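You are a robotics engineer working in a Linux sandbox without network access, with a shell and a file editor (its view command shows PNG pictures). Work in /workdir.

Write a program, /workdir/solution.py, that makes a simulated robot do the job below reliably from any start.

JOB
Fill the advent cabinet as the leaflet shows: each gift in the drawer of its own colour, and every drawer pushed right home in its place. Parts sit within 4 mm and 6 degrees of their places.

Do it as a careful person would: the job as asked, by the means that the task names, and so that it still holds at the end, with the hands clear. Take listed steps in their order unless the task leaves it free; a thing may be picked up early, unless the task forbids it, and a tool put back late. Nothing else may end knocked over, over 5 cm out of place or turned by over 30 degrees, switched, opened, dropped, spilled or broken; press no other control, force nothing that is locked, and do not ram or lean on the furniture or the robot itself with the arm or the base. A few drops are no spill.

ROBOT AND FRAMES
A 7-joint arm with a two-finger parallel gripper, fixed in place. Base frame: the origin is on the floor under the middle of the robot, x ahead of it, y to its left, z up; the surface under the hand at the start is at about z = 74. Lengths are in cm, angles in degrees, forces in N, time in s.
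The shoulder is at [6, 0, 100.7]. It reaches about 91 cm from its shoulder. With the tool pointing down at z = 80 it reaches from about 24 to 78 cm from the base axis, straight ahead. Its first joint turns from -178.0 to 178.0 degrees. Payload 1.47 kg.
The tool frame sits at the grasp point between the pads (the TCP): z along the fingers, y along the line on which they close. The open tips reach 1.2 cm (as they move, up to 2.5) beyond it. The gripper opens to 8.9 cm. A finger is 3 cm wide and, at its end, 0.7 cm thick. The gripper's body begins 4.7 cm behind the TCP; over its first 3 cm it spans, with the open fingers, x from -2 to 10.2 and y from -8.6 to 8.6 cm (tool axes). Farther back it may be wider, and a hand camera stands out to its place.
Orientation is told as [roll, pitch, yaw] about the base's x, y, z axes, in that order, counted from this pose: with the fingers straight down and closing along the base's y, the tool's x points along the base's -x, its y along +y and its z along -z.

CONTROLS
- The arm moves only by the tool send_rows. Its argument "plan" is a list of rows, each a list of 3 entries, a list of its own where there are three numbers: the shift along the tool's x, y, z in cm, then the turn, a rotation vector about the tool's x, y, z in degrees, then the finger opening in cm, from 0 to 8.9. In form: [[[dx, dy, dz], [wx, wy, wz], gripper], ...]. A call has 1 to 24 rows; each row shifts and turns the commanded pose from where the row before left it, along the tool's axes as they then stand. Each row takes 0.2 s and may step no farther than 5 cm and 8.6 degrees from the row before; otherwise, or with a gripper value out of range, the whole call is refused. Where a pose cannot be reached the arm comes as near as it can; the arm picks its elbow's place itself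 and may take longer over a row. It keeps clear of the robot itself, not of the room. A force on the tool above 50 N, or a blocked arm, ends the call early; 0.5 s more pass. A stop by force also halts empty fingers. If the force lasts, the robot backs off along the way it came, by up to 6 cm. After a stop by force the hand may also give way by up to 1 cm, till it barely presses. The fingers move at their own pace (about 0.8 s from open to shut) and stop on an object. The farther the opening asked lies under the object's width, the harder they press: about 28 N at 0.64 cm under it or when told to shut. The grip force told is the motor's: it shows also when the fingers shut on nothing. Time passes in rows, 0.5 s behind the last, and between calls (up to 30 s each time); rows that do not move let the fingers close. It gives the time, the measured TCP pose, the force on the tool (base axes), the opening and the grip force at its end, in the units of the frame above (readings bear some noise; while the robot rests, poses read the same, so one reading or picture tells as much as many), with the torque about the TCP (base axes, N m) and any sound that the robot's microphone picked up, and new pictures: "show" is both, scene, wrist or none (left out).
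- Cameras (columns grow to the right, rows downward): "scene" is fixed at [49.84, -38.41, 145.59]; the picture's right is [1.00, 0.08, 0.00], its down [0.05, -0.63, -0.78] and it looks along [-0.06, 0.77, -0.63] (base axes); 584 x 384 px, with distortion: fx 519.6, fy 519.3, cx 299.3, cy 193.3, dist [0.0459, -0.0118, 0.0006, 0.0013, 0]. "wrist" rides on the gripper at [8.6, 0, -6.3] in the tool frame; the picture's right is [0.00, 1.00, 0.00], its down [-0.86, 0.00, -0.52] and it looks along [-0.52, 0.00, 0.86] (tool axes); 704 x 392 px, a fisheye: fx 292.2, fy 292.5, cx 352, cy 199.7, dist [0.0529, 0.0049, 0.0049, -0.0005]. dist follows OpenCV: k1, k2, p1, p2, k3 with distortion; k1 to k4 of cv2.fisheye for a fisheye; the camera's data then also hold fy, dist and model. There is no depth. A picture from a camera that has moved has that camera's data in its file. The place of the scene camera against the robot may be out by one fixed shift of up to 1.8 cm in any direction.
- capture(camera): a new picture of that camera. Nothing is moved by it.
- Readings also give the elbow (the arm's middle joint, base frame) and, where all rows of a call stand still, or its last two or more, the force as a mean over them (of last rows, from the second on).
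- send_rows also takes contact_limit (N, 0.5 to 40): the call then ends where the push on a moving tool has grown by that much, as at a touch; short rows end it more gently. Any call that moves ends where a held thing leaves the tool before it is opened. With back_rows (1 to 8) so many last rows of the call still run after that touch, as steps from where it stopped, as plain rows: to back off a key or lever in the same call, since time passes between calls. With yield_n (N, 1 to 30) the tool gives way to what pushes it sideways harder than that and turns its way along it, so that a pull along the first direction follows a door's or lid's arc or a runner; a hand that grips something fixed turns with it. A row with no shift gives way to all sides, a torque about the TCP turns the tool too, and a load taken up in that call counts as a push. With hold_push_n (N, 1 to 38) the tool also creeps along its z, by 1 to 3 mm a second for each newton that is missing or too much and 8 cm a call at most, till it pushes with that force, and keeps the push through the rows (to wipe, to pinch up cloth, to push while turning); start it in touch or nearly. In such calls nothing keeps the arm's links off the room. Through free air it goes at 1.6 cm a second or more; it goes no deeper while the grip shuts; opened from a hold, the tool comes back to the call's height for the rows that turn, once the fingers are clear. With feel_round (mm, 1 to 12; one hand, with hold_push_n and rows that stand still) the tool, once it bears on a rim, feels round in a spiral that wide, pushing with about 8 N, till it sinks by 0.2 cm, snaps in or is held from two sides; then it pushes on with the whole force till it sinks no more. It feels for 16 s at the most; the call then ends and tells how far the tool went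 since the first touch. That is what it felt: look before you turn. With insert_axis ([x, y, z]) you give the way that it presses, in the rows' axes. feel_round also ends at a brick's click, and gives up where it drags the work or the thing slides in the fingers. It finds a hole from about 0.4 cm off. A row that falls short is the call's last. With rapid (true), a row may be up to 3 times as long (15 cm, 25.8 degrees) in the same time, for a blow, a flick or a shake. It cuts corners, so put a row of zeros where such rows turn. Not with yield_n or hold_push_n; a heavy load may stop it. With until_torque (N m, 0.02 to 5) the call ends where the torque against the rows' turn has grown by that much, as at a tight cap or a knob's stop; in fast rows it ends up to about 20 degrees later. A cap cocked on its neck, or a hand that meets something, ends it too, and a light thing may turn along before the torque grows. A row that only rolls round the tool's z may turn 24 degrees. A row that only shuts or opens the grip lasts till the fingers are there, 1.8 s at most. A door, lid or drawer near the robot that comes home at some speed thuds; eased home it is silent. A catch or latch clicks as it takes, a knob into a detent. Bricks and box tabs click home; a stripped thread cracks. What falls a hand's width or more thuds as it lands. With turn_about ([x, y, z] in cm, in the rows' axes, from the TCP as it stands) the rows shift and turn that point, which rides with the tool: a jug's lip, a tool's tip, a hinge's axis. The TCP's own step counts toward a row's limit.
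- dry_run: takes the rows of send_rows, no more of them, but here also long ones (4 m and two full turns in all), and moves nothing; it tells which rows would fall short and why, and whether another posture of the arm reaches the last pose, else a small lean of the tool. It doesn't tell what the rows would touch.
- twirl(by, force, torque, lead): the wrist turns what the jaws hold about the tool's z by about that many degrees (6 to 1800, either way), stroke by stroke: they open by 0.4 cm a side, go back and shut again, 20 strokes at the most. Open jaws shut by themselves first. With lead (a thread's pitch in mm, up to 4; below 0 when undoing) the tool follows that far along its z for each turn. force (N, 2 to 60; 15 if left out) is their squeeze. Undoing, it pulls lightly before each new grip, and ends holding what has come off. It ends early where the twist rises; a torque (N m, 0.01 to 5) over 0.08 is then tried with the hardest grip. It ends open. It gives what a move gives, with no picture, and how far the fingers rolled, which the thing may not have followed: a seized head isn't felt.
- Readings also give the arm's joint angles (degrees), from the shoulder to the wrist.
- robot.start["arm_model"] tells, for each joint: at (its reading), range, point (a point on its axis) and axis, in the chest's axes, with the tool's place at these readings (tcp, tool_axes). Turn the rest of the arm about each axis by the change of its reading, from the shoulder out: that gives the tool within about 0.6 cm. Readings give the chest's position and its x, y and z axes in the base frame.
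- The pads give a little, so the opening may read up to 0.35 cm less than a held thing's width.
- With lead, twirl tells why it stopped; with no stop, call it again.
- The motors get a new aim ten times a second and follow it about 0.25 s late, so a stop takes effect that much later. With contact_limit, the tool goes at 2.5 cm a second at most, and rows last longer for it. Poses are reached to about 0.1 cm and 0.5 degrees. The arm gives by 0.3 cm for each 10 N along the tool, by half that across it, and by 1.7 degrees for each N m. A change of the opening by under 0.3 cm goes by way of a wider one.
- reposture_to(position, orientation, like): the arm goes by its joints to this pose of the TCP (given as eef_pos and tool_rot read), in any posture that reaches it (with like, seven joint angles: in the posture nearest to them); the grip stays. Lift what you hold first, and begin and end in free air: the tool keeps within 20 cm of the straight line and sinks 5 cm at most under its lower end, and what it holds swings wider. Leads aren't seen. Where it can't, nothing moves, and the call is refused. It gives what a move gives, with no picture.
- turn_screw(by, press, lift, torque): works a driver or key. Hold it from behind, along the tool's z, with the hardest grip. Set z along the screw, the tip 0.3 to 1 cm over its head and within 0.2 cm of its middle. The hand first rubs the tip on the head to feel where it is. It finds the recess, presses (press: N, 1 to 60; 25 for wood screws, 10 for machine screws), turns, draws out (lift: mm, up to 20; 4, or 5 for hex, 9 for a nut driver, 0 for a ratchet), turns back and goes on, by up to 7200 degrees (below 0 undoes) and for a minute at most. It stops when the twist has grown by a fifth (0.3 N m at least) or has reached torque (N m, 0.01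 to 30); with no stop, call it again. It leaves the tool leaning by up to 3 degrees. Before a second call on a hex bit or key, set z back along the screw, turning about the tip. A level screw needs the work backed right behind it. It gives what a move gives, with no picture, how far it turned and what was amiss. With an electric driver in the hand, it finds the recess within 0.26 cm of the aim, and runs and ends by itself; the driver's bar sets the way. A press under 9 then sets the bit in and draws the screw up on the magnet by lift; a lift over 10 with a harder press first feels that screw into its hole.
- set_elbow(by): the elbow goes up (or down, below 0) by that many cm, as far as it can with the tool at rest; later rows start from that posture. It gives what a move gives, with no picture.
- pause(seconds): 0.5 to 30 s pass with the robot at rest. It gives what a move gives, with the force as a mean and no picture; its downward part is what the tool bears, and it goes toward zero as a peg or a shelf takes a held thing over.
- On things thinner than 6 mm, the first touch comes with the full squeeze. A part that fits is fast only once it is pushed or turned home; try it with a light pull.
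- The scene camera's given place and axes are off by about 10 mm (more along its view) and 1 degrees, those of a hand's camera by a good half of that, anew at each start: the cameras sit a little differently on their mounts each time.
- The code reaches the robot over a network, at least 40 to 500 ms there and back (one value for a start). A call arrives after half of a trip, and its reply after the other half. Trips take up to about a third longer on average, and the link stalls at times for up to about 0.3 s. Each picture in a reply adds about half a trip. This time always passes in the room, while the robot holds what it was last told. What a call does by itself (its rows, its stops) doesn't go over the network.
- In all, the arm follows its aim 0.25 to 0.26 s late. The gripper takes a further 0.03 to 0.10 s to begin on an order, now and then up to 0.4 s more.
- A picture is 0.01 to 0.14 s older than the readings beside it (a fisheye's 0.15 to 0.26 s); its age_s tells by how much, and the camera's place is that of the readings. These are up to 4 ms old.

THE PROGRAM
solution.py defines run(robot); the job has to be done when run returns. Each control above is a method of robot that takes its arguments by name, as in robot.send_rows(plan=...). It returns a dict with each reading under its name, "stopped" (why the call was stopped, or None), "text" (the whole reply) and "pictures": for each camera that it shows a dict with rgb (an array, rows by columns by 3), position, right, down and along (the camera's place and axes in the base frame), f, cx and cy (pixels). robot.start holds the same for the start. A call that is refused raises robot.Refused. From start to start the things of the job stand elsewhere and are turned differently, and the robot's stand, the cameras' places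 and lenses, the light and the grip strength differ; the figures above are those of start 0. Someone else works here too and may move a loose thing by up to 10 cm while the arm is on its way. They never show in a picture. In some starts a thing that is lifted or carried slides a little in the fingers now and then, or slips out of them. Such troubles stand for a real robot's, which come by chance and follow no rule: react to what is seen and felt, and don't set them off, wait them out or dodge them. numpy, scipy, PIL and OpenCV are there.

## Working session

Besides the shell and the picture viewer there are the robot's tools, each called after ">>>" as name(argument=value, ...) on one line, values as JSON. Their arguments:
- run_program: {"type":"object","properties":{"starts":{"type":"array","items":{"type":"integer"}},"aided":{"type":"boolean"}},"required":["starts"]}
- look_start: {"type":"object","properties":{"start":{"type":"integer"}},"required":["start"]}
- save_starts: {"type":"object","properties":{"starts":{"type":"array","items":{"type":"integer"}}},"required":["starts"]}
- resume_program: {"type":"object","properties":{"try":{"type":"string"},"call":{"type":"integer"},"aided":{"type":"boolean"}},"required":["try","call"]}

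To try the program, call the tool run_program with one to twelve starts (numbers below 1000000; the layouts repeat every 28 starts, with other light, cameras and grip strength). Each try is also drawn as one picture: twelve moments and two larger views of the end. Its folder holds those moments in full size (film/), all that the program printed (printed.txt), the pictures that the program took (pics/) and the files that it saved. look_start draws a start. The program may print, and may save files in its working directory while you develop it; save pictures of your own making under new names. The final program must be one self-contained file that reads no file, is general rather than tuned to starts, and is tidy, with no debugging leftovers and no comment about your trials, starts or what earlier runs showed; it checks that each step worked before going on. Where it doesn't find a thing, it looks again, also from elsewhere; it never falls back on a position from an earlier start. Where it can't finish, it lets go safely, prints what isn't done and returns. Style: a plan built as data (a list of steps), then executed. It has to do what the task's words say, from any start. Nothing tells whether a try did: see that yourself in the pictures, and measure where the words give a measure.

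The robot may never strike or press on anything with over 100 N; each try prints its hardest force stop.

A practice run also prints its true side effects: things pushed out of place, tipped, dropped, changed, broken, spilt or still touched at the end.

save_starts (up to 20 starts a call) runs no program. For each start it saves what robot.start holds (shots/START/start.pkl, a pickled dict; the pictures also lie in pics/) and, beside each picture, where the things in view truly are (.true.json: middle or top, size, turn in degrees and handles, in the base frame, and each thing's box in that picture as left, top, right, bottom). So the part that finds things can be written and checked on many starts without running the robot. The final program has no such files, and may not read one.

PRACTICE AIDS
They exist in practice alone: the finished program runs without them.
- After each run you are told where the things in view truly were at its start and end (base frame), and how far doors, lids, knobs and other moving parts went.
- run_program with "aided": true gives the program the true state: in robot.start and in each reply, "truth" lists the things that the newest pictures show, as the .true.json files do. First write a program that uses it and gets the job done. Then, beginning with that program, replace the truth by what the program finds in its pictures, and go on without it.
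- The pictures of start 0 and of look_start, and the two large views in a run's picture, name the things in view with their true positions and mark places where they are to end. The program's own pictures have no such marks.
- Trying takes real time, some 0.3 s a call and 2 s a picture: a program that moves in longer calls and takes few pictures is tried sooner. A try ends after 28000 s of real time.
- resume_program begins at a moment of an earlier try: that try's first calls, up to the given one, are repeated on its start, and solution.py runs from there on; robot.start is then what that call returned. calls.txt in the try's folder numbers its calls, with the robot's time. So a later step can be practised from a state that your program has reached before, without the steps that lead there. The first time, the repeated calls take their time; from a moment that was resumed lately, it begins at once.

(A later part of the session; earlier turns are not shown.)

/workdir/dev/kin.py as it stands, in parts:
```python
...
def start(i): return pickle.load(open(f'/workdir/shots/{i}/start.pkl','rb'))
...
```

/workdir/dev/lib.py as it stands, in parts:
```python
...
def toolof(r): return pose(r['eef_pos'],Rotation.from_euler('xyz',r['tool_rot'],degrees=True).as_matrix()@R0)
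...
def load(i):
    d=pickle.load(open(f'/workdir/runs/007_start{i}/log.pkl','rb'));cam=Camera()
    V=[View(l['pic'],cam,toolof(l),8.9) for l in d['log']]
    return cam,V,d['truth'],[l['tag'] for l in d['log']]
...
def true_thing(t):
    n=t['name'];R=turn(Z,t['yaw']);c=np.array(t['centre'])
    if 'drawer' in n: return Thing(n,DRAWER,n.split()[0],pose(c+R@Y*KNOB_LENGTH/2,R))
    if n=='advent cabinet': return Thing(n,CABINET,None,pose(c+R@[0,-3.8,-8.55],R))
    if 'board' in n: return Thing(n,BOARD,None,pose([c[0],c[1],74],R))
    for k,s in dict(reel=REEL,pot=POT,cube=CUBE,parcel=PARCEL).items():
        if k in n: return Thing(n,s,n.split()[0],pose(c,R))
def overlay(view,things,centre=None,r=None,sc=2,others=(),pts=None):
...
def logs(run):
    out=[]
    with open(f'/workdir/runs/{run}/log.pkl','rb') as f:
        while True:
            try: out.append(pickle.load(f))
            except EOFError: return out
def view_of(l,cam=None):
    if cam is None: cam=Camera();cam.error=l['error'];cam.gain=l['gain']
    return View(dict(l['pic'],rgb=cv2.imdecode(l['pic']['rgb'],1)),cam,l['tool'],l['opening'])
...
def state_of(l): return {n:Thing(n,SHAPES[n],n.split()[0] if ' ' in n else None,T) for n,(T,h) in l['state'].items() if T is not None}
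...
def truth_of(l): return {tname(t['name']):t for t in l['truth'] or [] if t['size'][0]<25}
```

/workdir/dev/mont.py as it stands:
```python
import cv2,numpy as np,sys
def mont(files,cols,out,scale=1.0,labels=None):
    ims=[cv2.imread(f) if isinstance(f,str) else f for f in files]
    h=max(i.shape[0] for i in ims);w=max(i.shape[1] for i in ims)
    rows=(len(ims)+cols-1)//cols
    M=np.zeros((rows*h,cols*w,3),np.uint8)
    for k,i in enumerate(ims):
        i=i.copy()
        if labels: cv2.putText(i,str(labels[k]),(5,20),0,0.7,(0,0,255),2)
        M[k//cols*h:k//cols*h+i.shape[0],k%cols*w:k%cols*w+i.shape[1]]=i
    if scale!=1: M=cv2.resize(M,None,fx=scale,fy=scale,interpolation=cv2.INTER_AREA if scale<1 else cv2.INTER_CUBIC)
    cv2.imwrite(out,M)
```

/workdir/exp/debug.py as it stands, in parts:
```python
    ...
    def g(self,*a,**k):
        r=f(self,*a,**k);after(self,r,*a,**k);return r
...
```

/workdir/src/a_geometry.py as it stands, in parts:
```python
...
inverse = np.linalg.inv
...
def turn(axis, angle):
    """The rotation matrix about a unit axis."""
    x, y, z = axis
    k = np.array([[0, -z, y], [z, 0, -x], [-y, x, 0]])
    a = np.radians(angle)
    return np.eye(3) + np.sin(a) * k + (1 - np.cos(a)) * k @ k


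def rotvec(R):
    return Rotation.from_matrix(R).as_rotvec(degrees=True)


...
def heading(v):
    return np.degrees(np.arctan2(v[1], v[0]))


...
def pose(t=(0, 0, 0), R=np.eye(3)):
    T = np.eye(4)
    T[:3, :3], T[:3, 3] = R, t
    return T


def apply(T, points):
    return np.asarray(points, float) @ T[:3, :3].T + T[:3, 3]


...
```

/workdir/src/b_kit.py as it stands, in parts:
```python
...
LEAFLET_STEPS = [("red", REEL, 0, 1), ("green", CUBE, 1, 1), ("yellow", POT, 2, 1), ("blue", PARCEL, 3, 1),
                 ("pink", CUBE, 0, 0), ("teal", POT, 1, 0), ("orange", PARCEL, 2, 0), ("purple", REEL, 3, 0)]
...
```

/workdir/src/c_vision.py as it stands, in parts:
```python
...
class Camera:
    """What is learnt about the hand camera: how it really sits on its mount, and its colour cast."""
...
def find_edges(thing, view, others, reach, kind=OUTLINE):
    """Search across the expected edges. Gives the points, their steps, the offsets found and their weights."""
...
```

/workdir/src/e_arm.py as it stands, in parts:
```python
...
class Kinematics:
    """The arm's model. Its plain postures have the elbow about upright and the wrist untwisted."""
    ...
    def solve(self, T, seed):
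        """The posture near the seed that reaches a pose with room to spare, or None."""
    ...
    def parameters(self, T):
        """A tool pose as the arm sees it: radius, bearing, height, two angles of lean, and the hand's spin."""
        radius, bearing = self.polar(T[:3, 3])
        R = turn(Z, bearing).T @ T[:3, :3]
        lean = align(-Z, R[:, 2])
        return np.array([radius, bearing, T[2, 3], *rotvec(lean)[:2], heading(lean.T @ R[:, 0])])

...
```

View /workdir/runs/011_start2/film.png

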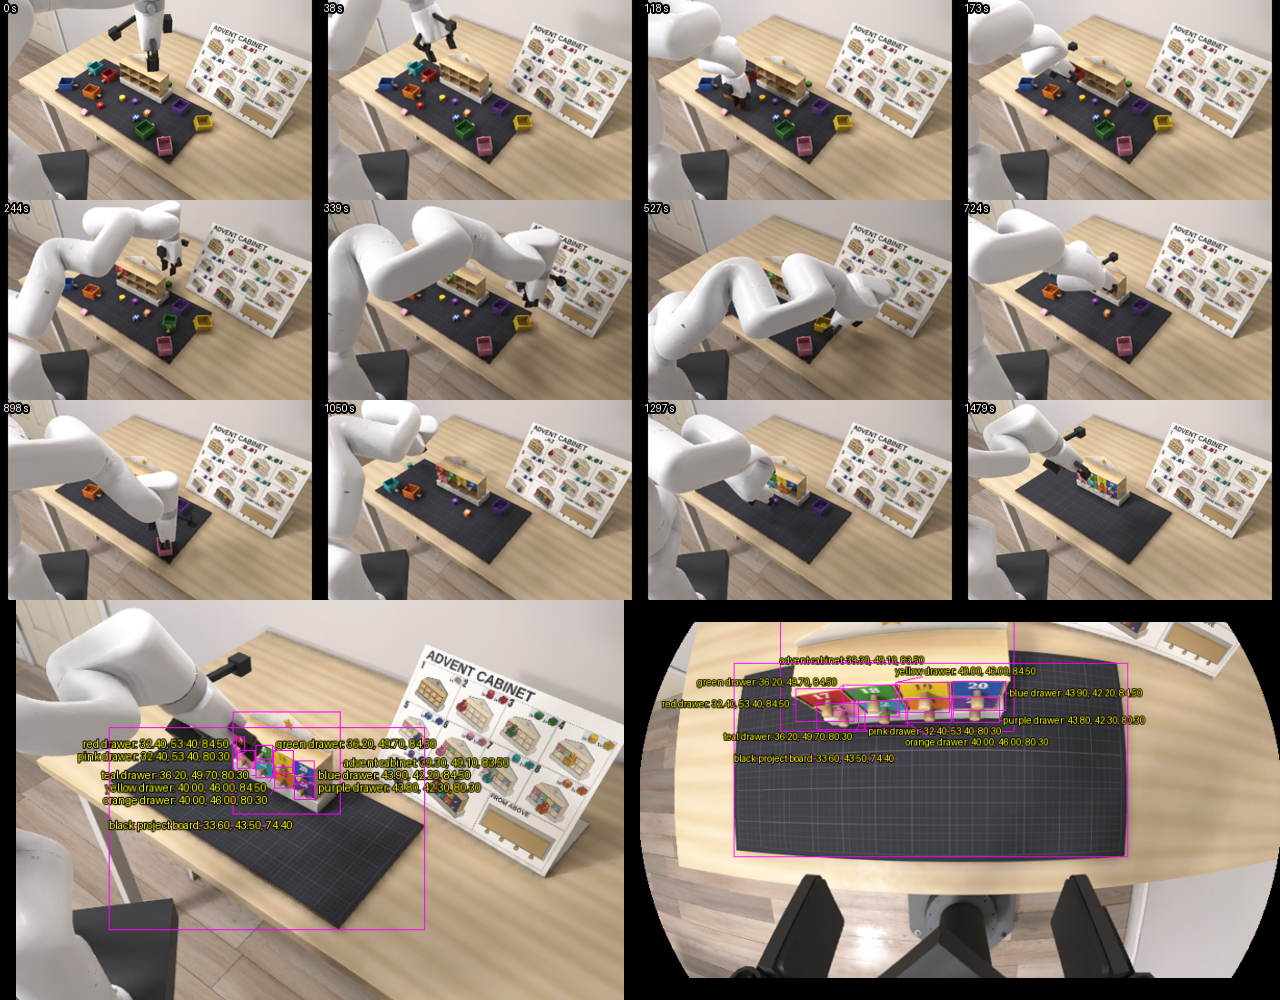

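```bash
cd /workdir; sed -n '1,3p;36,100p' runs/011_start2/calls.txt | cut -c1-150; cd dev; cat > a3.py <<'E'
from lib import *
def calls(run):
    out=[]
    with open(f'/workdir/runs/{run}/calls.pkl','rb') as f:
        while True:
            try: out.append(pickle.load(f))
            except EOFError: return out
if __name__=='__main__':
    C=calls(sys.argv[1]);K=Kinematics(pickle.load(open('/workdir/shots/2/start.pkl','rb')))
    a,b=int(sys.argv[2]),int(sys.argv[3]);st=int(sys.argv[4]) if len(sys.argv)>4 else 1
    for i in range(a,b,st):
        c=C[i];print(i,'%.1f'%c['t'],K.parameters(toolof(c)).round(1),np.round(c['joint angles']).astype(int),'el',np.round(c['elbow']).astype(int),c['opening'],np.array(c['wrist_force']),(c['stopped'] or '')[:30])
E
python a3.py 011_start2 228 270 | cut -c1-170
```

```text
1 5.7 s send_rows
2 7.2 s send_rows
3 8.2 s send_rows
36 102.0 s send_rows
37 104.6 s send_rows
38 107.0 s send_rows
39 108.4 s send_rows
40 109.5 s send_rows
41 111.5 s send_rows
42 115.9 s send_rows
43 117.6 s send_rows
44 119.0 s send_rows
45 120.8 s send_rows
46 123.8 s send_rows
47 124.9 s send_rows
48 126.0 s send_rows
49 129.4 s send_rows
50 130.4 s send_rows
51 131.4 s send_rows
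52 134.3 s send_rows
53 135.3 s send_rows
54 136.8 s send_rows
55 138.8 s send_rows
56 143.1 s send_rows
57 144.1 s send_rows
58 145.8 s send_rows
59 146.8 s send_rows
60 149.3 s send_rows
61 153.8 s send_rows
62 155.0 s send_rows
63 156.8 s send_rows
64 158.0 s send_rows
65 159.8 s send_rows
66 161.4 s send_rows
67 162.9 s send_rows
68 165.0 s send_rows
69 167.0 s send_rows
70 169.1 s send_rows
71 170.1 s send_rows
72 172.6 s send_rows
73 173.6 s send_rows
74 175.4 s send_rows
75 176.4 s send_rows
76 177.6 s send_rows
77 180.1 s send_rows
78 183.1 s send_rows
79 184.5 s send_rows
80 186.1 s send_rows
81 187.7 s send_rows
82 188.8 s send_rows
83 189.8 s send_rows
84 192.4 s send_rows
85 195.5 s send_rows
86 197.4 s send_rows
87 198.4 s send_rows
88 202.4 s send_rows
89 203.5 s send_rows
90 205.1 s send_rows
91 206.1 s send_rows
92 209.2 s send_rows
93 213.7 s send_rows
94 214.7 s send_rows
95 215.7 s send_rows
96 217.9 s send_rows
97 219.3 s send_rows
98 220.5 s send_rows
99 225.4 s send_rows
100 226.4 s send_rows
228 496.2 [53.2 29.  83.4 -0.  -0.1 30.1] [ 28  21   1 113  -1  46 -30] el [ 20   7 127] 2.43 [ 0.2 -0.7  0.8] 
229 497.2 [53.4 29.  83.3  0.3  0.3 30.1] [ 28  22   2 112   0  47 -30] el [ 20   7 126] 2.43 [ 0.3  0.4 -0.1] 
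230 498.3 [53.2 29.  83.4  0.1 -0.1 30.1] [ 28  21   1 113  -1  46 -30] el [ 19   7 126] 2.43 [-0.2  0.4  0.7] 
231 499.3 [53.3 28.9 83.3  0.1 -0.1 30.2] [ 28  21   1 112  -1  46 -30] el [ 20   7 126] 2.43 [ 0.1 -0.1  0.1] 
232 500.4 [53.3 29.  83.5 -0.5  0.2 30.1] [ 28  21   1 112  -1  47 -29] el [ 20   8 126] 2.43 [ 0.7 -0.1 -0.2] 
233 503.2 [53.4 29.  80.5 -0.  -0.1 30.1] [ 28  24   2 113  -1  42 -30] el [ 21   8 125] 2.43 [ 1.2 -1.2  0. ] 
234 504.2 [53.3 28.9 80.3  0.3  0.3 30.2] [ 27  25   2 113  -1  43 -30] el [ 21   8 125] 2.43 [ 0.7  0.2 -0.7] 
235 505.3 [53.3 29.1 80.5 -0.  -0.1 30. ] [ 28  24   2 113  -1  42 -29] el [ 21   8 125] 2.43 [-0.5  0.1  0.2] 
236 506.4 [53.2 28.9 80.3  0.1 -0.1 30.2] [ 28  24   2 114  -1  42 -30] el [ 21   8 125] 2.43 [ 0.4 -0.9 -0.3] 
237 507.4 [53.3 28.9 80.4  0.1 -0.1 30.2] [ 27  24   2 113  -1  42 -30] el [ 21   8 125] 2.43 [-0.9  0.7  0.2] 
238 508.9 [53.3 28.9 80.4  0.1 -0.1 30.2] [ 27  24   2 113  -1  42 -30] el [ 21   8 125] 2.92 [ 0.4 -0.4 -0.8] 
239 511.0 [53.3 29.  87.5  0.  -0.2 30.1] [ 27  18   2 110  -1  52 -30] el [ 18   6 127] 2.92 [ 0.1  0.1 -0.3] 
240 515.5 [ 56.1  24.1  87.4  24.5  17.6 125. ] [   3   41   18   76   11   84 -133] el [ 29   3 119] 2.92 [0.8 0.4 0.4] 
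241 516.6 [ 56.   24.3  84.9  24.3  17.1 124.8] [   3   42   18   79   10   80 -134] el [ 30   3 119] 2.92 [-0.1 -0.5  0.3] 
242 518.3 [ 56.   24.3  84.8  24.4  17.1 124.8] [   3   42   18   79   10   80 -134] el [ 30   3 119] 6.53 [ 0.6 -0.4 -0.7] 
243 519.3 [ 56.   24.3  84.8  24.3  17.1 124.8] [   3   42   18   79   10   80 -134] el [ 29   3 120] 6.53 [ 0.7 -0.5 -0.4] 
244 521.9 [ 56.   24.2  85.1  24.7  16.9 125. ] [   3   42   18   79   11   80 -134] el [ 29   3 119] 6.53 [ 0.3  0.3 -0.5] 
245 526.3 [ 55.1  25.9  78.2  25.5  16.6 123.2] [   4   46   18   85   11   71 -136] el [ 30   3 117] 6.53 [ 0.4 -1.   0.2] 
246 527.4 [ 55.1  25.8  78.   24.7  16.7 123.8] [   4   46   18   85   10   71 -136] el [ 30   3 118] 6.53 [ 0.3 -0.2  0.4] 
247 528.7 [ 55.2  25.9  78.1  25.1  16.3 123.4] [   4   46   18   85   10   71 -136] el [ 30   3 118] 6.53 [ 1.1 -0.8  0.2] 
248 529.8 [ 55.1  25.9  78.   25.3  16.8 123.5] [   4   46   18   85   10   71 -136] el [ 30   3 117] 6.53 [ 0.4  0.8 -0.1] 
249 531.4 [ 55.   25.9  78.   25.4  16.7 123.4] [   4   46   18   85   10   71 -136] el [ 30   3 117] 4.81 [0.7 1.1 1. ] 
250 532.8 [ 55.   25.9  79.9  25.3  16.8 123.4] [   4   44   18   85   10   73 -135] el [ 30   3 118] 4.81 [ 0.4 -0.6 -0.3] 
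251 535.9 [ 55.1  26.   94.7  25.3  16.9 123.3] [   2   36   21   74   12   91 -130] el [ 27   3 122] 4.81 [ 0.5 -0.3 -1.2] 
252 541.3 [ 45.6  55.5  95.1  -5.8 -29.4 -10.7] [ 23 -21  36 149  13  19   4] el [ -1   0 130] 4.81 [ 0.4 -0.5 -0.1] 
253 542.9 [ 45.4  55.8  86.   -5.7 -29.7 -10.8] [ -7  -8  64 155  -9  -1  22] el [  5   5 130] 4.81 [0.6 0.3 0.2] 
254 544.0 [ 45.4  55.8  86.   -5.7 -29.7 -10.7] [ -7  -8  64 155  -9  -1  22] el [  5   5 130] 4.81 [ 0.3 -0.2  0.1] 
255 546.6 [ 48.5  55.1  85.9  -5.3 -30.  -10.3] [-54  -6 108 149 -12  -1  24] el [  7   7 130] 4.81 [-0.6  0.6  0.1] 
256 547.6 [ 48.5  55.2  86.   -5.3 -30.  -10.3] [-52  -6 107 149 -12  -1  24] el [  7   7 130] 4.81 [ 0.   0.  -0.2] 
257 550.1 [ 49.7  55.   86.   -5.6 -30.3 -10. ] [-63  -8 119 147  -8  -1  20] el [  7   8 129] 4.81 [0.1 0.4 0.2] 
258 553.1 [ 52.3  54.3  86.   -4.8 -30.5  -9. ] [-84 -10 140 142   3   0  10] el [  8  10 129] 4.81 [-0.8 -0.2 -2. ] 
259 554.6 [ 52.3  54.3  86.   -4.8 -30.5  -9. ] [-84 -10 140 142   3   0  10] el [  8  10 129] 5.6 [-0.1  0.  -0.1] 
260 556.0 [ 49.2  54.7  86.2  -4.8 -29.9  -9.5] [-61  -6 116 147 -12   0  22] el [  8   7 130] 5.6 [ 0.1 -0.1 -0.3] 
261 557.7 [ 49.2  54.7  86.3  -5.  -29.4  -9.4] [-61  -6 115 147 -12   1  22] el [  8   7 130] 2.13 [-0.4  0.5  0.8] 
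262 558.8 [ 49.2  54.8  86.   -5.1 -29.8 -10. ] [-62  -6 117 147 -10   0  22] el [  7   7 130] 2.13 [ 0.4 -0.5 -0.1] 
263 561.2 [ 51.9  54.3  86.1  -4.8 -29.3  -8.9] [-81 -10 137 142   2   2  11] el [  8   9 129] 2.13 [ 0.5 -0.6  0.8] 
264 564.3 [ 52.6  54.2  86.2  -4.7 -29.7  -9.3] [-84 -10 140 140   4   2  10] el [  9  10 129] 2.13 [ 0.7 -0.4  0.5] stopped in row 11: the force o
265 566.3 [ 45.6  55.7  86.2  -5.5 -29.7 -10.8] [ -2  -6  55 154 -24   0  34] el [  6   4 130] 2.13 [0.2 0.3 0.1] 
266 567.3 [ 45.6  55.6  86.2  -5.5 -29.6 -10.8] [ -2  -6  55 154 -24   0  34] el [  6   4 130] 2.13 [ 0.8  0.1 -0.5] 
267 570.6 [ 43.4  47.7  86.1   0.    0.  -27.1] [ 11   2  37 134  -2  44  29] el [ 11   4 130] 2.13 [ 0.  -0.4 -0.3] 
268 571.6 [ 43.5  47.8  85.5   0.    0.  -27. ] [ 11   4  37 134  -3  44  30] el [ 11   4 130] 2.13 [ 0.6  0.  -0.3] 
269 573.1 [ 43.5  47.8  85.5   0.    0.  -27.1] [ 11   4  37 134  -3  44  30] el [ 11   4 130] 3.91 [ 0.  -0.1 -0.1] 
```

```bash
cd /workdir/dev; cat mont.py | head -20; cat > v1.py <<'E'
from lib import *
# usage: run name indices [r]
run,name,idx=sys.argv[1],sys.argv[2],eval(sys.argv[3]);r=int(sys.argv[4]) if len(sys.argv)>4 else 60
L=logs(run);ims=[]
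for i in idx:
    l=L[i];v=view_of(l);S=state_of(L[min(i+1,len(L)-1)]);S0=state_of(l);tr=truth_of(l).get(name)
    t=S.get(name) or S0.get(name)
    if L[min(i+1,len(L)-1)]['state'][name][1]=='arm': t=S0.get(name)
    c=np.array(tr['centre']) if tr else t.place
    print(i,l['tag'],'t%.0f'%l['t'],'truth',tr and (tr['centre'],tr['yaw'],tr.get('tilt')),'est',t and (t.place,round(heading(t.pose[:3,0])),round(t.tilt)))
    im=overlay(v,[t] if t else [],c,r,max(1,160//r));cv2.putText(im,str(i),(3,15),0,.5,(0,255,0));ims.append(im)
n=min(len(ims),1280//ims[0].shape[1])
while len(ims)%n: ims.append(ims[0]*0)
cv2.imwrite('/tmp/v.png',np.vstack([np.hstack(ims[k:k+n]) for k in range(0,len(ims),n)]))
E
python v1.py 011_start2 'pink gift' 'range(42,56)' 50 | cut -c1-200
```

```text
import cv2,numpy as np,sys
def mont(files,cols,out,scale=1.0,labels=None):
    ims=[cv2.imread(f) if isinstance(f,str) else f for f in files]
    h=max(i.shape[0] for i in ims);w=max(i.shape[1] for i in ims)
    rows=(len(ims)+cols-1)//cols
    M=np.zeros((rows*h,cols*w,3),np.uint8)
    for k,i in enumerate(ims):
        i=i.copy()
        if labels: cv2.putText(i,str(labels[k]),(5,20),0,0.7,(0,0,255),2)
        M[k//cols*h:k//cols*h+i.shape[0],k%cols*w:k%cols*w+i.shape[1]]=i
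    if scale!=1: M=cv2.resize(M,None,fx=scale,fy=scale,interpolation=cv2.INTER_AREA if scale<1 else cv2.INTER_CUBIC)
    cv2.imwrite(out,M)
42 reach_for>inspect>look t734 truth ([15.0, 39.1, 75.3], 46.0, 26) est (array([14.92, 38.79, 74.9 ]), 47, 0)
43 reach_for>inspect>look t738 truth ([15.0, 39.1, 75.3], 46.0, 26) est (array([14.87, 38.86, 75.04]), 41, 29)
44 run>regroup>views_from t746 truth ([15.0, 39.1, 75.3], 46.0, 26) est (array([14.87, 38.86, 75.04]), 41, 29)
45 reach_for>inspect>look t754 truth ([15.0, 39.1, 75.3], 46.0, 26) est (array([14.87, 38.86, 75.04]), 41, 29)
46 reach_for>inspect>look t758 truth ([15.0, 39.1, 75.3], 46.0, 26) est (array([14.9 , 38.92, 74.9 ]), 46, 0)
47 run>regroup>views_from t782 truth ([15.0, 39.0, 75.3], 46.0, 25) est (array([14.9 , 38.92, 74.9 ]), 46, 0)
48 reach_for>inspect>look t795 truth ([15.0, 39.0, 75.3], 46.0, 25) est (array([14.9 , 38.92, 74.9 ]), 46, 0)
49 reach_for>inspect>look t798 truth ([15.0, 39.0, 75.3], 46.0, 25) est (array([14.91, 38.93, 75.16]), 49, 22)
50 run>regroup>views_from t810 truth ([15.0, 39.0, 75.3], 46.0, 25) est (array([14.91, 38.93, 75.16]), 49, 22)
51 reach_for>inspect>look t822 truth ([15.0, 39.0, 75.3], 46.0, 25) est (array([14.91, 38.93, 75.16]), 49, 22)
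52 reach_for>inspect>look t826 truth ([15.0, 39.0, 75.3], 46.0, 25) est (array([ 6.38, 52.81, 75.8 ]), 0, 0)
53 reach_for>inspect>look t853 truth ([6.9, 52.9, 75.8], 0.0, 0) est (array([ 6.38, 52.81, 75.8 ]), 0, 0)
54 run>regroup>views_from t863 truth ([6.9, 52.9, 75.8], 0.0, 0) est (array([ 6.89, 52.69, 75.8 ]), 1, 0)
55 reach_for>inspect>look t870 truth ([6.9, 52.9, 75.8], 0.0, 0) est (array([ 6.89, 52.69, 75.8 ]), 1, 0)
```

View /tmp/v.png

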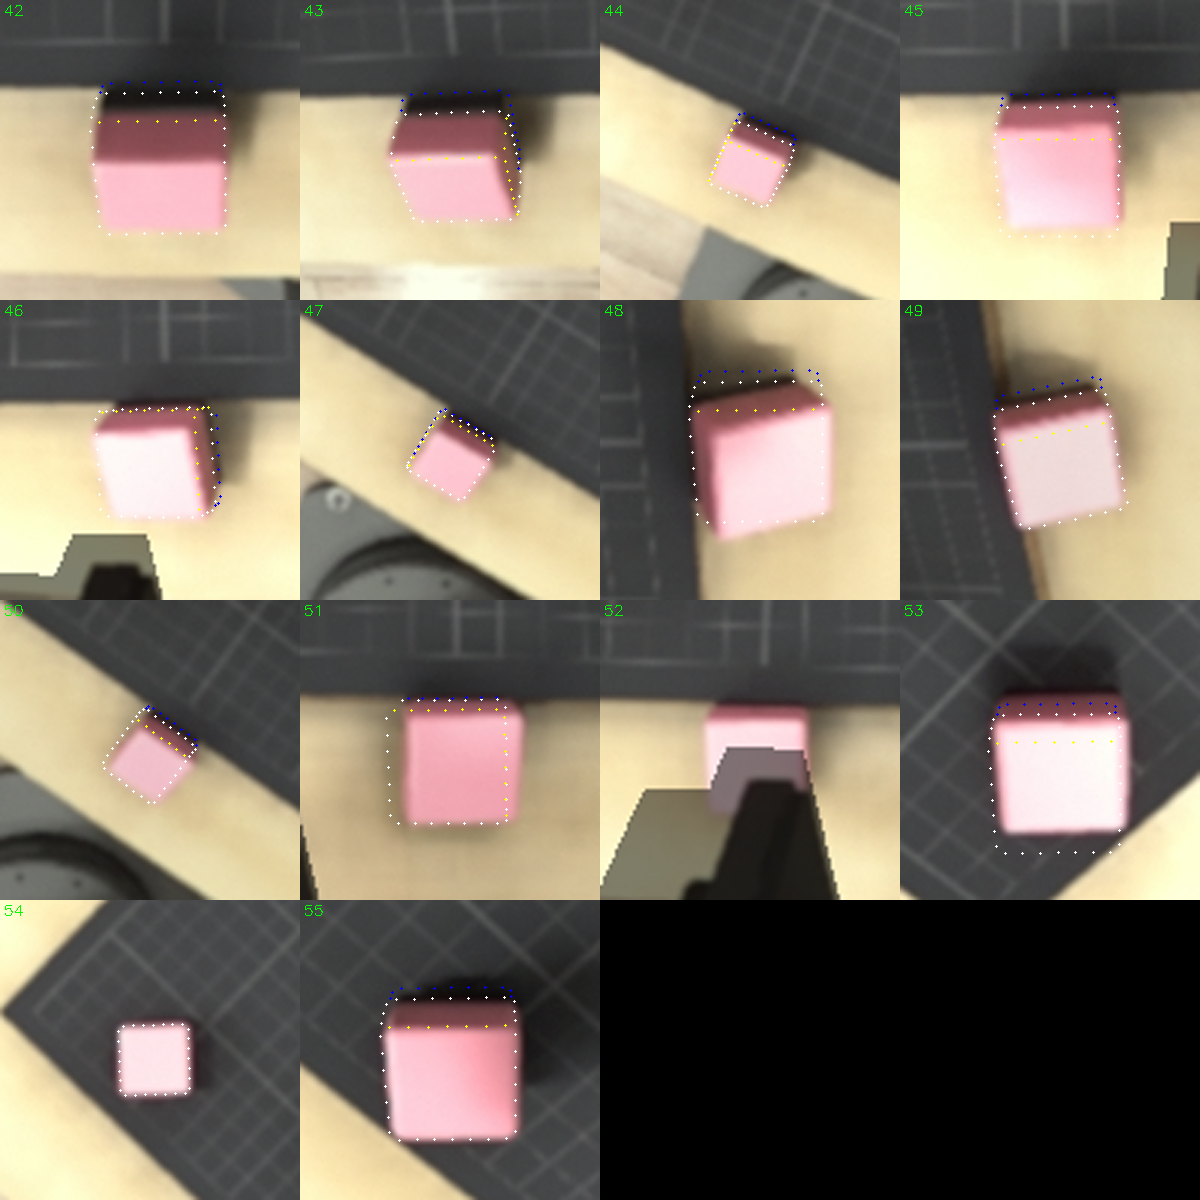

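```bash
cd /workdir/dev; python v1.py 011_start2 'blue drawer' 'range(32,39)' 80 | cut -c1-200; cp /tmp/v.png /tmp/v1.png;  python v1.py 011_start2 'teal gift' '[61,62,64,65]' 40 | cut -c1-200; cp /tmp/v.png /tmp/v2.png; python v1.py 011_start2 'purple drawer' '[77,80,81,82]' 80 | cut -c1-200; cp /tmp/v.png /tmp/v3.png; python v1.py 011_start2 'yellow gift' '[23,24,25,26]' 80 | cut -c1-200; python -c "
import cv2,numpy as np
cv2.imwrite('/tmp/v.png',np.vstack([cv2.imread(f) for f in ['/tmp/v1.png','/tmp/v2.png','/tmp/v3.png','/tmp/v.png']]))"
```

```text
32 reach_for>inspect>look t594 truth ([7.5, 55.9, 76.7], 80.0, 0) est (array([ 6.6 , 55.87, 76.7 ]), 80, 0)
33 reach_for>inspect>look t598 truth ([7.5, 55.9, 76.7], 80.0, 0) est (array([ 6.67, 55.87, 76.7 ]), 80, 0)
34 reach_for>inspect>look t625 truth ([7.5, 55.9, 76.7], 80.0, 0) est (array([ 6.67, 55.87, 76.7 ]), 80, 0)
35 reach_for>inspect>look t629 truth ([7.5, 55.9, 76.7], 80.0, 0) est (array([ 6.69, 55.97, 76.7 ]), 80, 0)
36 run>regroup>views_from t640 truth ([7.5, 55.9, 76.7], 80.0, 0) est (array([ 6.69, 55.97, 76.7 ]), 80, 0)
37 reach_for>inspect>look t650 truth ([7.5, 55.9, 76.7], 80.0, 0) est (array([ 6.69, 55.97, 76.7 ]), 80, 0)
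38 reach_for>inspect>look t654 truth ([7.5, 55.9, 76.7], 80.0, 0) est (array([ 8.61, 54.65, 76.7 ]), 37, 0)
61 reach_for>inspect>look t1001 truth ([15.5, 71.1, 75.0], 5.0, 0) est (array([15.54, 70.88, 75.  ]), -9, 0)
62 reach_for>inspect>look t1005 truth ([15.5, 71.1, 75.0], 5.0, 0) est (array([15.62, 70.95, 75.  ]), -14, 0)
64 reach_for>inspect>look t1038 truth ([15.5, 71.1, 75.0], 5.0, 0) est (array([15.62, 70.95, 75.  ]), -14, 0)
65 reach_for>inspect>look t1044 truth ([15.5, 71.1, 75.0], 5.0, 0) est (array([19.81, 59.2 , 75.9 ]), -53, 0)
77 reach_for>inspect>look t1308 truth ([54.1, 35.7, 76.7], 134.0, 0) est (array([53.97, 30.6 , 76.7 ]), -17, 0)
80 reach_for>inspect>look t1396 truth ([53.8, 29.6, 76.7], -17.0, 0) est (array([53.96, 30.31, 76.7 ]), -17, 0)
81 reach_for>inspect>look t1416 truth ([53.7, 29.3, 76.7], -17.0, 0) est (array([53.96, 30.31, 76.7 ]), -17, 0)
82 slide_in>try_cell>look t1434 truth ([37.7, 35.5, 80.0], -44.0, 8) est (array([44.55, 42.74, 80.25]), -44, 0)
23 reach_for>inspect>look t413 truth ([26.7, 39.8, 75.9], 53.0, 0) est (array([26.72, 40.12, 75.9 ]), -27, 0)
24 run>regroup>views_from t438 truth ([47.6, 28.2, 75.9], 29.0, 0) est (array([47.54, 28.05, 75.9 ]), 0, 0)
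25 reach_for>inspect>look t448 truth ([47.6, 28.2, 75.9], 29.0, 0) est (array([47.54, 28.05, 75.9 ]), 0, 0)
26 reach_for>inspect>look t476 truth ([47.6, 28.2, 75.9], 29.0, 0) est (array([47.54, 28.05, 75.9 ]), 0, 0)
```

View /tmp/v.png

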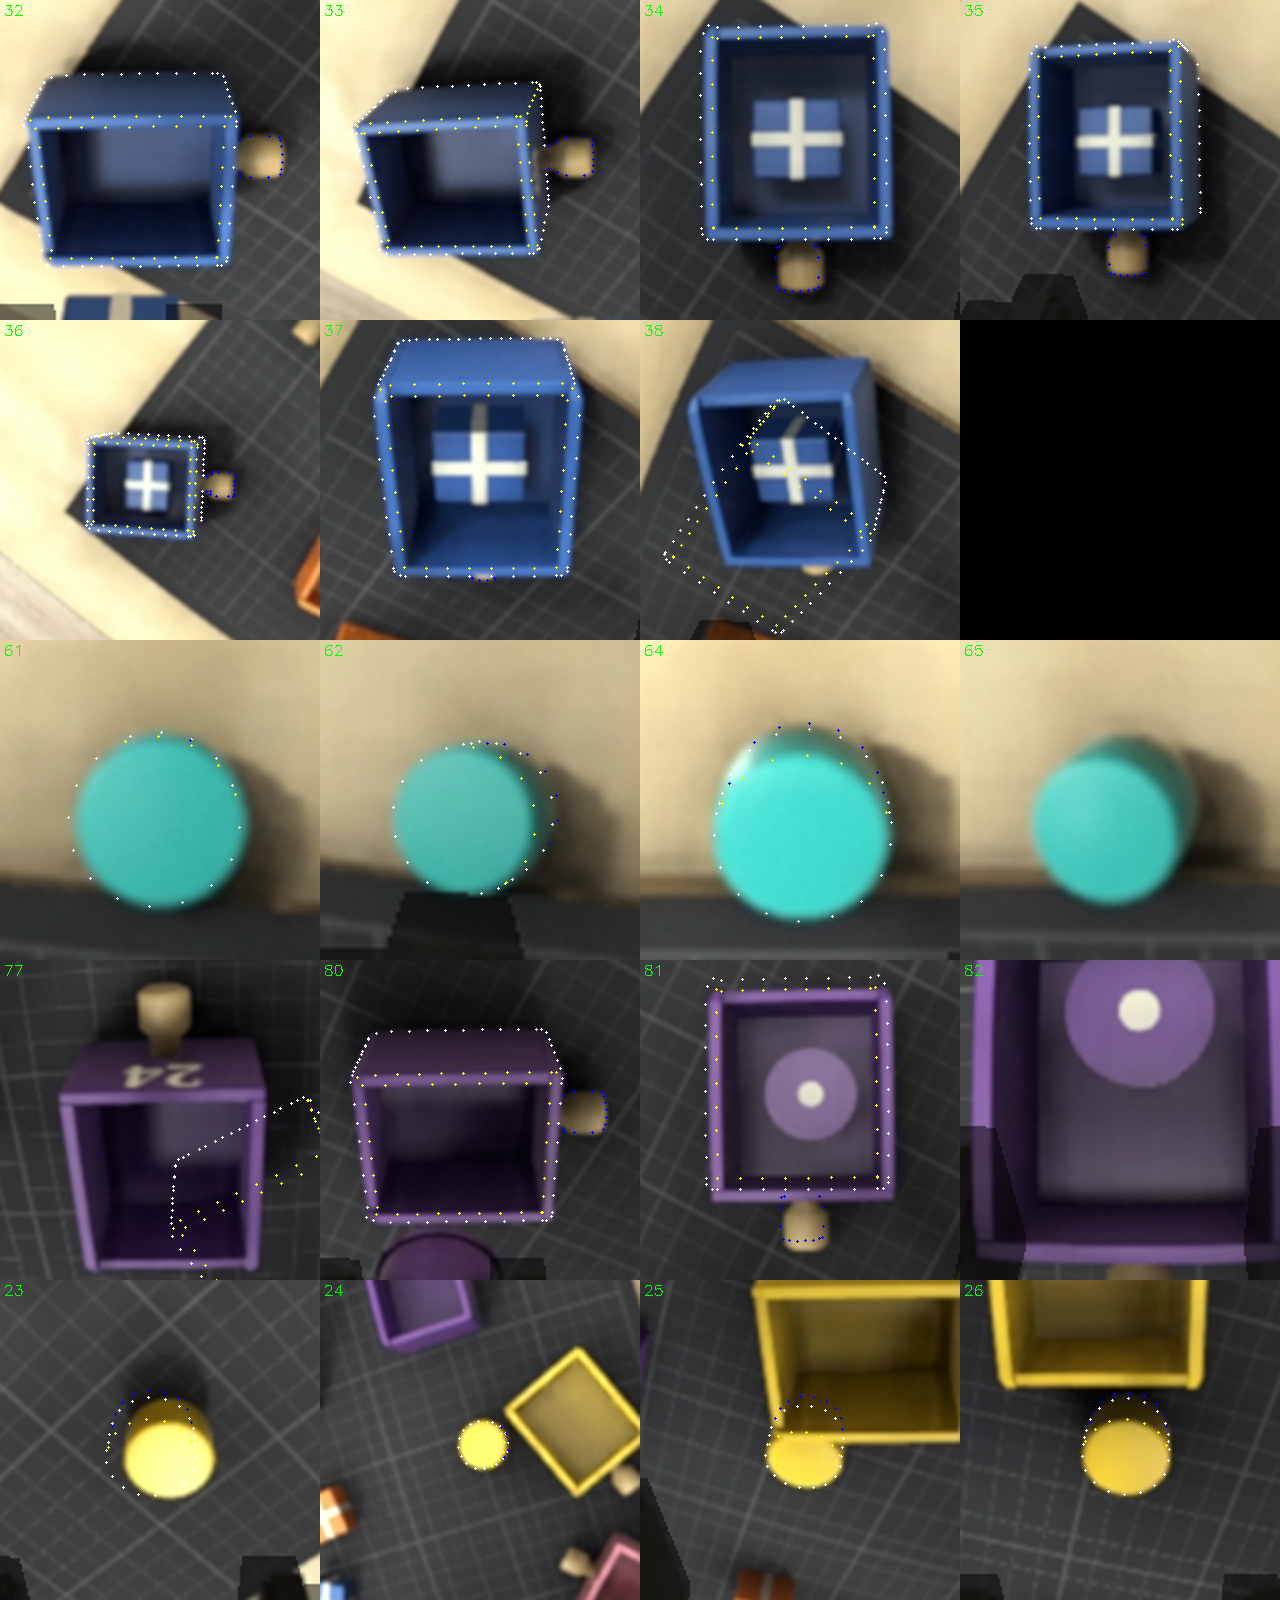

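```bash
cd /workdir/dev; python a3.py 011_start2 664 690 | cut -c1-170; python a3.py 011_start2 481 486 | cut -c1-170; python - <<'E'
from a3 import *
C=calls('011_start2')
for i in range(664,684):
    t=truth_of(C[i]);print(i,[(t[n]['centre'],t[n]['yaw'],t[n].get('tilt')) for n in ('purple drawer','purple gift') if n in t])
print(C[484]['stopped'])
L=logs('011_start2')
for l in L:
    t=truth_of(l)
    for c,*_ in LEAFLET_STEPS:
        if l['state'][c+' gift'][1]==c+' drawer' and c+' gift' in t and c+' drawer' in t and l['state'][c+' drawer'][1] in (None,'arm'):
            d=true_thing(t[c+' drawer']);g=t[c+' gift'];print(c,l['tag'],apply(inverse(d.pose),g['centre']),g['yaw']-t[c+' drawer']['yaw'],g.get('tilt'),t[c+' drawer'].get('tilt'))
E
```

```text
664 1395.5 [ 57.1  32.6  87.5  -0.1  -0.2 -50.1] [ 38  24  -6 100   3  55  48] el [ 20  10 125] 2.56 [-0.8  0.2  1. ] 
665 1396.5 [ 57.1  32.6  87.4  -0.1  -0.1 -50.1] [ 38  24  -6 100   3  55  48] el [ 20  10 125] 2.56 [0.4 0.2 0.3] 
666 1399.7 [ 56.7  32.4  83.4  -0.1   0.  -49.5] [ 38  27  -6 104   4  50  47] el [ 20  11 124] 2.56 [-0.3 -0.4  0.1] 
667 1400.7 [ 56.9  32.4  83.4  -0.1  -0.1 -50. ] [ 38  28  -6 103   4  50  48] el [ 21  11 124] 2.56 [ 0.3 -0.1 -0.2] 
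668 1403.6 [ 56.9  32.5  80.4  -0.1   0.1 -49.5] [ 38  30  -6 104   4  46  47] el [ 22  11 123] 2.56 [0.2 0.9 0. ] 
669 1405.2 [ 56.9  32.4  80.5  -0.1  -0.1 -49.4] [ 38  30  -6 104   4  46  47] el [ 22  11 123] 3.1 [0.7 0.8 1.5] 
670 1407.3 [ 56.8  32.5  87.2   0.2   0.2 -50.1] [ 38  24  -6 101   3  55  48] el [ 20  10 125] 3.03 [-0.4 -0.7  0.7] 
671 1411.8 [ 53.   28.8  87.2  20.8 -21.7  43.9] [  8  10  17 129  44  28 -86] el [ 16   3 129] 3.03 [0.3 0.6 0.2] 
672 1412.8 [ 53.   28.7  85.1  20.9 -21.7  44. ] [  8  13  18 129  47  26 -89] el [ 17   3 128] 3.03 [ 0.5 -0.2  0.4] 
673 1414.5 [ 52.9  28.7  85.1  20.9 -21.7  43.9] [  8  13  18 129  47  26 -89] el [ 17   3 128] 6.45 [ 0.4 -1.   0.4] 
674 1415.5 [ 52.9  28.7  85.1  20.9 -21.7  43.9] [  8  13  18 129  47  26 -89] el [ 17   3 128] 6.45 [ 0.6 -0.4 -0.2] 
675 1417.9 [ 53.   28.3  85.1  21.1 -21.4  44.7] [  7  13  17 129  47  26 -90] el [ 17   3 128] 6.45 [-0.3 -0.3  0. ] 
676 1422.4 [ 54.2  29.9  78.   20.3 -21.7  43. ] [  7  25  21 126  52  16 -97] el [ 22   4 125] 6.45 [ 0.4 -0.5 -0.3] 
677 1424.0 [ 54.2  29.8  78.1  20.3 -21.7  43.1] [  7  25  21 126  52  16 -97] el [ 22   4 125] 4.81 [0.  0.5 0.1] 
678 1425.5 [ 54.2  29.8  79.8  20.3 -21.7  43.1] [  8  22  20 126  50  19 -94] el [ 21   4 126] 4.81 [-0.5 -0.1  0.2] 
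679 1427.8 [ 54.2  29.7  91.7  20.3 -21.6  43. ] [  9   7  15 125  38  34 -78] el [ 14   3 129] 4.81 [ 0.   0.1 -0.1] 
680 1430.1 [ 45.2  48.8  91.8  -1.4 -30.   -2.8] [ 17 -16  36 152  25  12 -15] el [  1   2 130] 4.81 [ 0.7 -0.8 -1.7] 
681 1432.7 [ 45.1  48.2  81.6  -1.2 -29.9  -2.5] [-47 -28 106 144  99  16 -73] el [  0  14 126] 4.81 [ 0.7 -0.3 -0.5] 
682 1433.7 [ 45.   48.3  81.6  -1.3 -29.9  -2.7] [-47 -28 106 144  99  16 -73] el [ -1  14 126] 4.81 [-0.6 -0.2 -0.2] 
683 1436.0 [ 47.9  48.8  82.2  -2.  -33.8  -3.1] [-50 -33 109 140 108  18 -78] el [ -1  17 124] 4.81 [-0.5  0.7  0.8] 
684 1437.0 [ 47.9  48.7  82.1  -1.7 -33.9  -2.5] [-50 -33 109 140 108  18 -79] el [ -1  17 124] 4.81 [-0.5  0.2 -0.9] 
685 1438.0 [ 47.8  48.6  81.9  -1.5 -33.6  -3.1] [-51 -33 109 140 108  19 -78] el [ -1  17 124] 4.81 [-0.5 -0.1  0. ] 
686 1439.1 [ 47.9  48.7  82.   -1.7 -33.8  -2.5] [-50 -33 109 140 108  19 -79] el [ -1  17 124] 4.81 [ 0.2 -0.2  0.1] 
687 1441.5 [ 48.9  48.6  82.   -1.9 -33.8  -2.9] [-53 -35 110 138 107  19 -77] el [ -1  18 124] 4.81 [ 0.1 -0.2  0.7] 
688 1444.5 [ 51.7  48.5  81.9  -1.5 -33.6  -2.8] [-59 -38 114 133 103  21 -73] el [  0  19 123] 4.81 [-1.4 -1.5 -1.1] 
689 1446.0 [ 51.8  48.5  82.   -1.3 -34.   -2.9] [-58 -38 113 133 104  21 -74] el [  0  19 123] 5.59 [ 0.2  0.  -0.3] 
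481 1005.1 [ 74.9  78.8  86.2  26.9 -14.   62.9] [ 70  59   3  51  29  62 -83] el [ 15  26 111] 4.21 [ 0.9 -0.9  0.4] 
482 1009.8 [71.1 81.6 86.3 11.9 -9.1 53.6] [ 82  49  -6  65  19  59 -66] el [ 10  25 116] 3.4 [ 0.2 -0.3  0.1] 
483 1011.0 [70.9 81.7 84.2 12.4 -8.5 54.1] [ 81  50  -5  66  20  58 -67] el [ 11  25 116] 3.4 [ 0.6 -0.2 -1.4] 
484 1015.5 [71.4 82.  77.7 12.3 -9.2 53.3] [ 82  56  -5  66  22  51 -69] el [ 11  27 113] 3.4 [ 0.2 -0.1  0.2] stopped in row 17: the force o
485 1017.1 [71.  81.4 84.4 11.9 -9.  53.9] [ 81  50  -6  66  20  57 -67] el [ 10  25 116] 3.4 [-0.5 -0.2 -0.2] 
664 [([53.8, 29.6, 76.7], -17.0, 0)]
665 [([53.8, 29.6, 76.7], -17.0, 0)]
666 [([53.8, 29.6, 76.7], -17.0, 0)]
667 [([53.8, 29.6, 76.7], -17.0, 0)]
668 [([53.8, 29.6, 76.7], -17.0, 0)]
669 [([53.7, 29.4, 76.7], -17.0, 0)]
670 [([53.7, 29.3, 76.7], -17.0, 0)]
671 [([53.7, 29.3, 76.7], -17.0, 0)]
672 [([53.7, 29.3, 76.7], -17.0, 0)]
673 [([53.7, 29.3, 76.7], -17.0, 0)]
674 [([53.7, 29.3, 76.7], -17.0, 0)]
675 [([53.7, 29.3, 76.7], -17.0, 0)]
676 [([53.7, 29.3, 76.7], -17.0, 0)]
677 [([53.7, 29.3, 76.7], -17.0, 0)]
678 [([53.8, 29.3, 78.5], -17.0, 0)]
679 [([53.8, 29.3, 90.3], -17.0, 4)]
680 [([37.6, 35.9, 90.2], -44.0, 8)]
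681 [([37.8, 35.4, 80.0], -44.0, 8)]
682 [([37.7, 35.5, 80.0], -44.0, 8)]
683 [([39.4, 37.9, 80.7], -44.0, 4)]
stopped in row 17: the force on the tool changed by as much as was asked; the commanded pose now lies on the row's line, as far along as the tool got
red reach_for>inspect>look [ 0.   -0.48 -0.5 ] 155.0 0 0
red slide_in>try_cell>look [ 0.01 -0.48 -0.5 ] 155.0 1 1
green reach_for>inspect>look [ 0.11 -0.24 -0.5 ] 180.0 0 0
green slide_in>try_cell>look [-0.07 -0.12 -0.5 ] 180.0 1 1
yellow reach_for>inspect>look [-0.67 -0.37 -0.4 ] 63.0 0 0
yellow slide_in>try_cell>look [ 0.28  1.22 -0.6 ] 69.0 3 3
blue reach_for>inspect>look [-0.04 -0.09 -0.5 ] -180.0 0 0
blue reach_for>inspect>look [-0.04 -0.09 -0.5 ] -180.0 0 0
blue run>regroup>views_from [-0.04 -0.09 -0.5 ] -180.0 0 0
blue reach_for>inspect>look [-0.04 -0.09 -0.5 ] -180.0 0 0
blue reach_for>inspect>look [-0.04 -0.09 -0.5 ] -180.0 0 0
blue reach_for>inspect>look [-0.1 -0.2 -0.5] -180.0 0 0
blue slide_in>try_cell>look [-0.08 -0.12 -0.5 ] 180.0 1 1
pink reach_for>inspect>look [-0.12  0.3  -0.5 ] -271.0 0 0
pink slide_in>try_cell>look [ 0.02  0.51 -0.5 ] 89.0 0 0
teal reach_for>inspect>look [ 0.1 -0.6 -0.4] -115.0 0 0
teal slide_in>try_cell>look [ 0.15 -0.62 -0.4 ] -115.0 0 0
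orange reach_for>inspect>look [-0.12 -0.01 -0.5 ] 0.0 0 0
orange slide_in>try_cell>look [-0.19  0.16 -0.5 ] 0.0 4 4
```

```bash
cd /workdir/dev; cat > a4.py <<'E'
from a3 import *
run=sys.argv[1];C=calls(run);L=logs(run)
# lateral offset of held things along the closing axis
A=[];b=[];tag=[]
for i,c in enumerate(C):
    if c.get('grasp_force',0)<5 or not c.get('truth'): continue
    T=toolof(c)
    for n,t in truth_of(c).items():
        if n=='cabinet': continue
        p=np.array(t['centre'])
        if 'drawer' in n: p=p+turn(Z,t['yaw'])@Y*.9
        if np.linalg.norm(p-apply(T,(0,0,2.5)))<2.6 and abs(c['opening']-(4.8 if 'drawer' in n else 2.45))<.3:
            y=T[:3,1];A.append([y[0],y[1],1]);b.append((p-T[:3,3])@y);tag.append((i,n,round(heading(y))))
A=np.array(A);b=np.array(b);x=np.linalg.lstsq(A,b,rcond=None)[0];print(len(b),x,(A@x-b).std())
last=None
for (i,n,h),v,r in zip(tag,b,A@x-b):
    if (n,h//20)!=last: print(i,n,h,'%.2f %.2f'%(v,-r),end=' | ')
    last=(n,h//20)
print()
# estimate error of things just inspected, in the camera's tool frame
for k,l in enumerate(L[:-1]):
    if 'inspect' not in l['tag']: continue
    T=l['tool'];tr=truth_of(l)
    for n,(P,h) in L[k+1]['state'].items():
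        if n in tr and P is not None and 'drawer' in n and h is None and not np.allclose(P,l['state'][n][0]) and np.linalg.norm(P[:3,3]-l['state'][n][0][:3,3])<1:
            e=P[:3,3]-(true_thing(tr[n]).place-[x[0],x[1],0]);print(k,n,'err base',e,'tool',e@T[:3,:3])
E
python a4.py 011_start2 | cut -c1-2500 | head -40
```

```text
240 [-0.    0.01  0.01] 0.03177335697053776
43 red gift -36 -0.03 -0.03 | 46 red gift 45 0.03 0.02 | 66 red drawer -45 -0.02 -0.02 | 96 green drawer -53 0.03 0.03 | 99 green drawer 164 0.02 0.01 | 112 green gift -55 -0.02 -0.02 | 115 green gift -106 -0.01 -0.02 | 134 green drawer -17 -0.03 -0.03 | 137 green drawer -45 0.05 0.05 | 167 yellow drawer -88 0.01 0.01 | 170 yellow drawer 158 0.01 -0.00 | 182 yellow gift -98 -0.01 -0.01 | 184 yellow gift -118 -0.03 -0.03 | 194 yellow gift -84 0.03 0.03 | 222 yellow gift -122 0.05 0.05 | 225 yellow gift -31 -0.04 -0.04 | 249 yellow drawer 59 0.02 0.01 | 252 yellow drawer -45 0.01 0.01 | 274 blue gift -70 0.04 0.04 | 277 blue gift -10 -0.07 -0.07 | 316 blue drawer 80 0.01 -0.01 | 318 blue drawer 37 0.04 0.03 | 332 blue drawer -45 -0.02 -0.02 | 371 pink gift 46 0.10 0.08 | 401 pink gift -45 0.01 0.01 | 404 pink gift -91 -0.00 -0.00 | 422 pink gift 0 -0.04 -0.05 | 425 pink gift -90 -0.01 -0.01 | 441 pink drawer 180 -0.05 -0.07 | 444 pink drawer -49 -0.02 -0.02 | 467 teal drawer -46 0.01 0.01 | 469 teal drawer 37 0.05 0.04 | 502 teal gift 36 0.04 0.03 | 505 teal gift 7 -0.01 -0.01 | 518 teal gift -53 -0.05 -0.05 | 536 teal drawer 37 -0.01 -0.02 | 539 teal drawer -44 -0.03 -0.03 | 569 orange gift 51 0.02 0.00 | 571 orange gift -16 0.07 0.06 | 581 orange gift -106 0.06 0.06 | 584 orange gift -34 0.04 0.04 | 603 orange drawer 56 -0.06 -0.07 | 606 orange drawer -44 -0.06 -0.06 | 632 purple drawer -46 0.01 0.01 |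 634 purple drawer 162 0.04 0.02 | 677 purple drawer -17 0.01 0.01 | 680 purple drawer -44 0.00 0.00 | 
10 red drawer err base [ 0.06 -0.11  0.  ] tool [-0.12 -0.03  0.  ]
16 green drawer err base [-0.04 -0.12  0.  ] tool [-0.    0.13  0.  ]
27 yellow drawer err base [ 0.08 -0.22  0.  ] tool [-0.14  0.18  0.  ]
33 blue drawer err base [ 0.06 -0.18  0.  ] tool [-0.17  0.09  0.  ]
35 blue drawer err base [ 0.08 -0.07  0.  ] tool [-0.08 -0.06 -0.04]
56 pink drawer err base [ 0.02 -0.21  0.  ] tool [0.02 0.21 0.  ]
67 teal drawer err base [-0.01 -0.22  0.  ] tool [-0.14  0.17  0.  ]
73 orange drawer err base [ 0.06 -0.26  0.  ] tool [-0.18  0.19  0.  ]
80 purple drawer err base [-0.11 -0.14  0.  ] tool [-0.06  0.17 -0.  ]
```

```bash
cd /workdir/dev; cat > a5.py <<'E'
from a3 import *
run=sys.argv[1];L=logs(run)
G=np.array([(inverse(l['tool'])@view_of(l).given)[:3,3] for l in L[::6]]);print('given in tool',G.mean(0),G.std(0))
rows=[];cam=Camera();cam.error=L[-1]['error'].copy();cam.gain=L[-1]['gain']
for k,l in enumerate(L):
    v=view_of(l,cam);tr=truth_of(l);S=state_of(l);T=[]
    for n,t in tr.items():
        if t.get('tilt',0)==0 and ('drawer' in n or n=='cabinet') and l['state'][n][1] is None:
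            th=true_thing(t);th.name=n;T.append(th)
    for th in T:
        if np.linalg.norm(th.place-v.eye)>45: continue
        p,step,f,w=find_edges(th,v,[s for n,s in S.items() if n not in (th.name,'board') and l['state'][n][1] in (None,'arm')],6)
        if len(p)<10: continue
        pull=step/(step**2).sum(1,keepdims=True);R=v.pose[:3,:3];u=(p-v.eye)
        rad=u-np.outer(u@R[:,2],R[:,2])
        rows.append((np.hstack([-pull@R,-np.cross(u,pull)@R,pull,(pull*rad).sum(1)[:,None]]),f,w,np.full(len(p),k)))
A,b,w,k=(np.concatenate(x) for x in zip(*rows));print(len(b))
print('now',cam.error[:3,3],rotvec(cam.error[:3,:3]))
for name,cols in (('none',[]),('cam',range(6)),('base',range(6,9)),('both',range(9)),('cam+f',[*range(6),9]),('all',range(10))):
    cols=list(cols);x=np.zeros(len(cols));B=A[:,cols]
    for s in (2,1,.7,.7,.7):
        ww=w/(1+((B@x-b)/s)**2)
        if cols: x=np.linalg.solve(B.T@(B*ww[:,None]),B.T@(ww*b))
    full=np.zeros(10);full[cols]=x;full[3:6]*=57.3;full[9]*=100
    print(name,full,'med %.3f'%np.median(np.abs(B@x-b)[w>.3]))
E
python a5.py 011_start2 | head -20
```

```text
given in tool [ 8.62  0.1  -6.34] [0.06 0.04 0.03]
18251
now [ 0.74 -0.24  1.18] [-0.04  0.01  0.43]
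none [0. 0. 0. 0. 0. 0. 0. 0. 0. 0.] med 1.289
cam [-0.14 -0.09  0.02  0.    0.03 -0.    0.    0.    0.    0.  ] med 0.829
base [ 0.    0.    0.    0.    0.    0.    0.06 -0.18  0.05  0.  ] med 0.635
both [-0.06 -0.03 -0.03 -0.02  0.04  0.07  0.06 -0.14  0.07  0.  ] med 0.557
cam+f [-0.14 -0.08 -0.03  0.02  0.03 -0.    0.    0.    0.    0.33] med 0.837
all [-0.06 -0.03 -0.1  -0.01  0.04  0.07  0.06 -0.14  0.07  0.38] med 0.550
```

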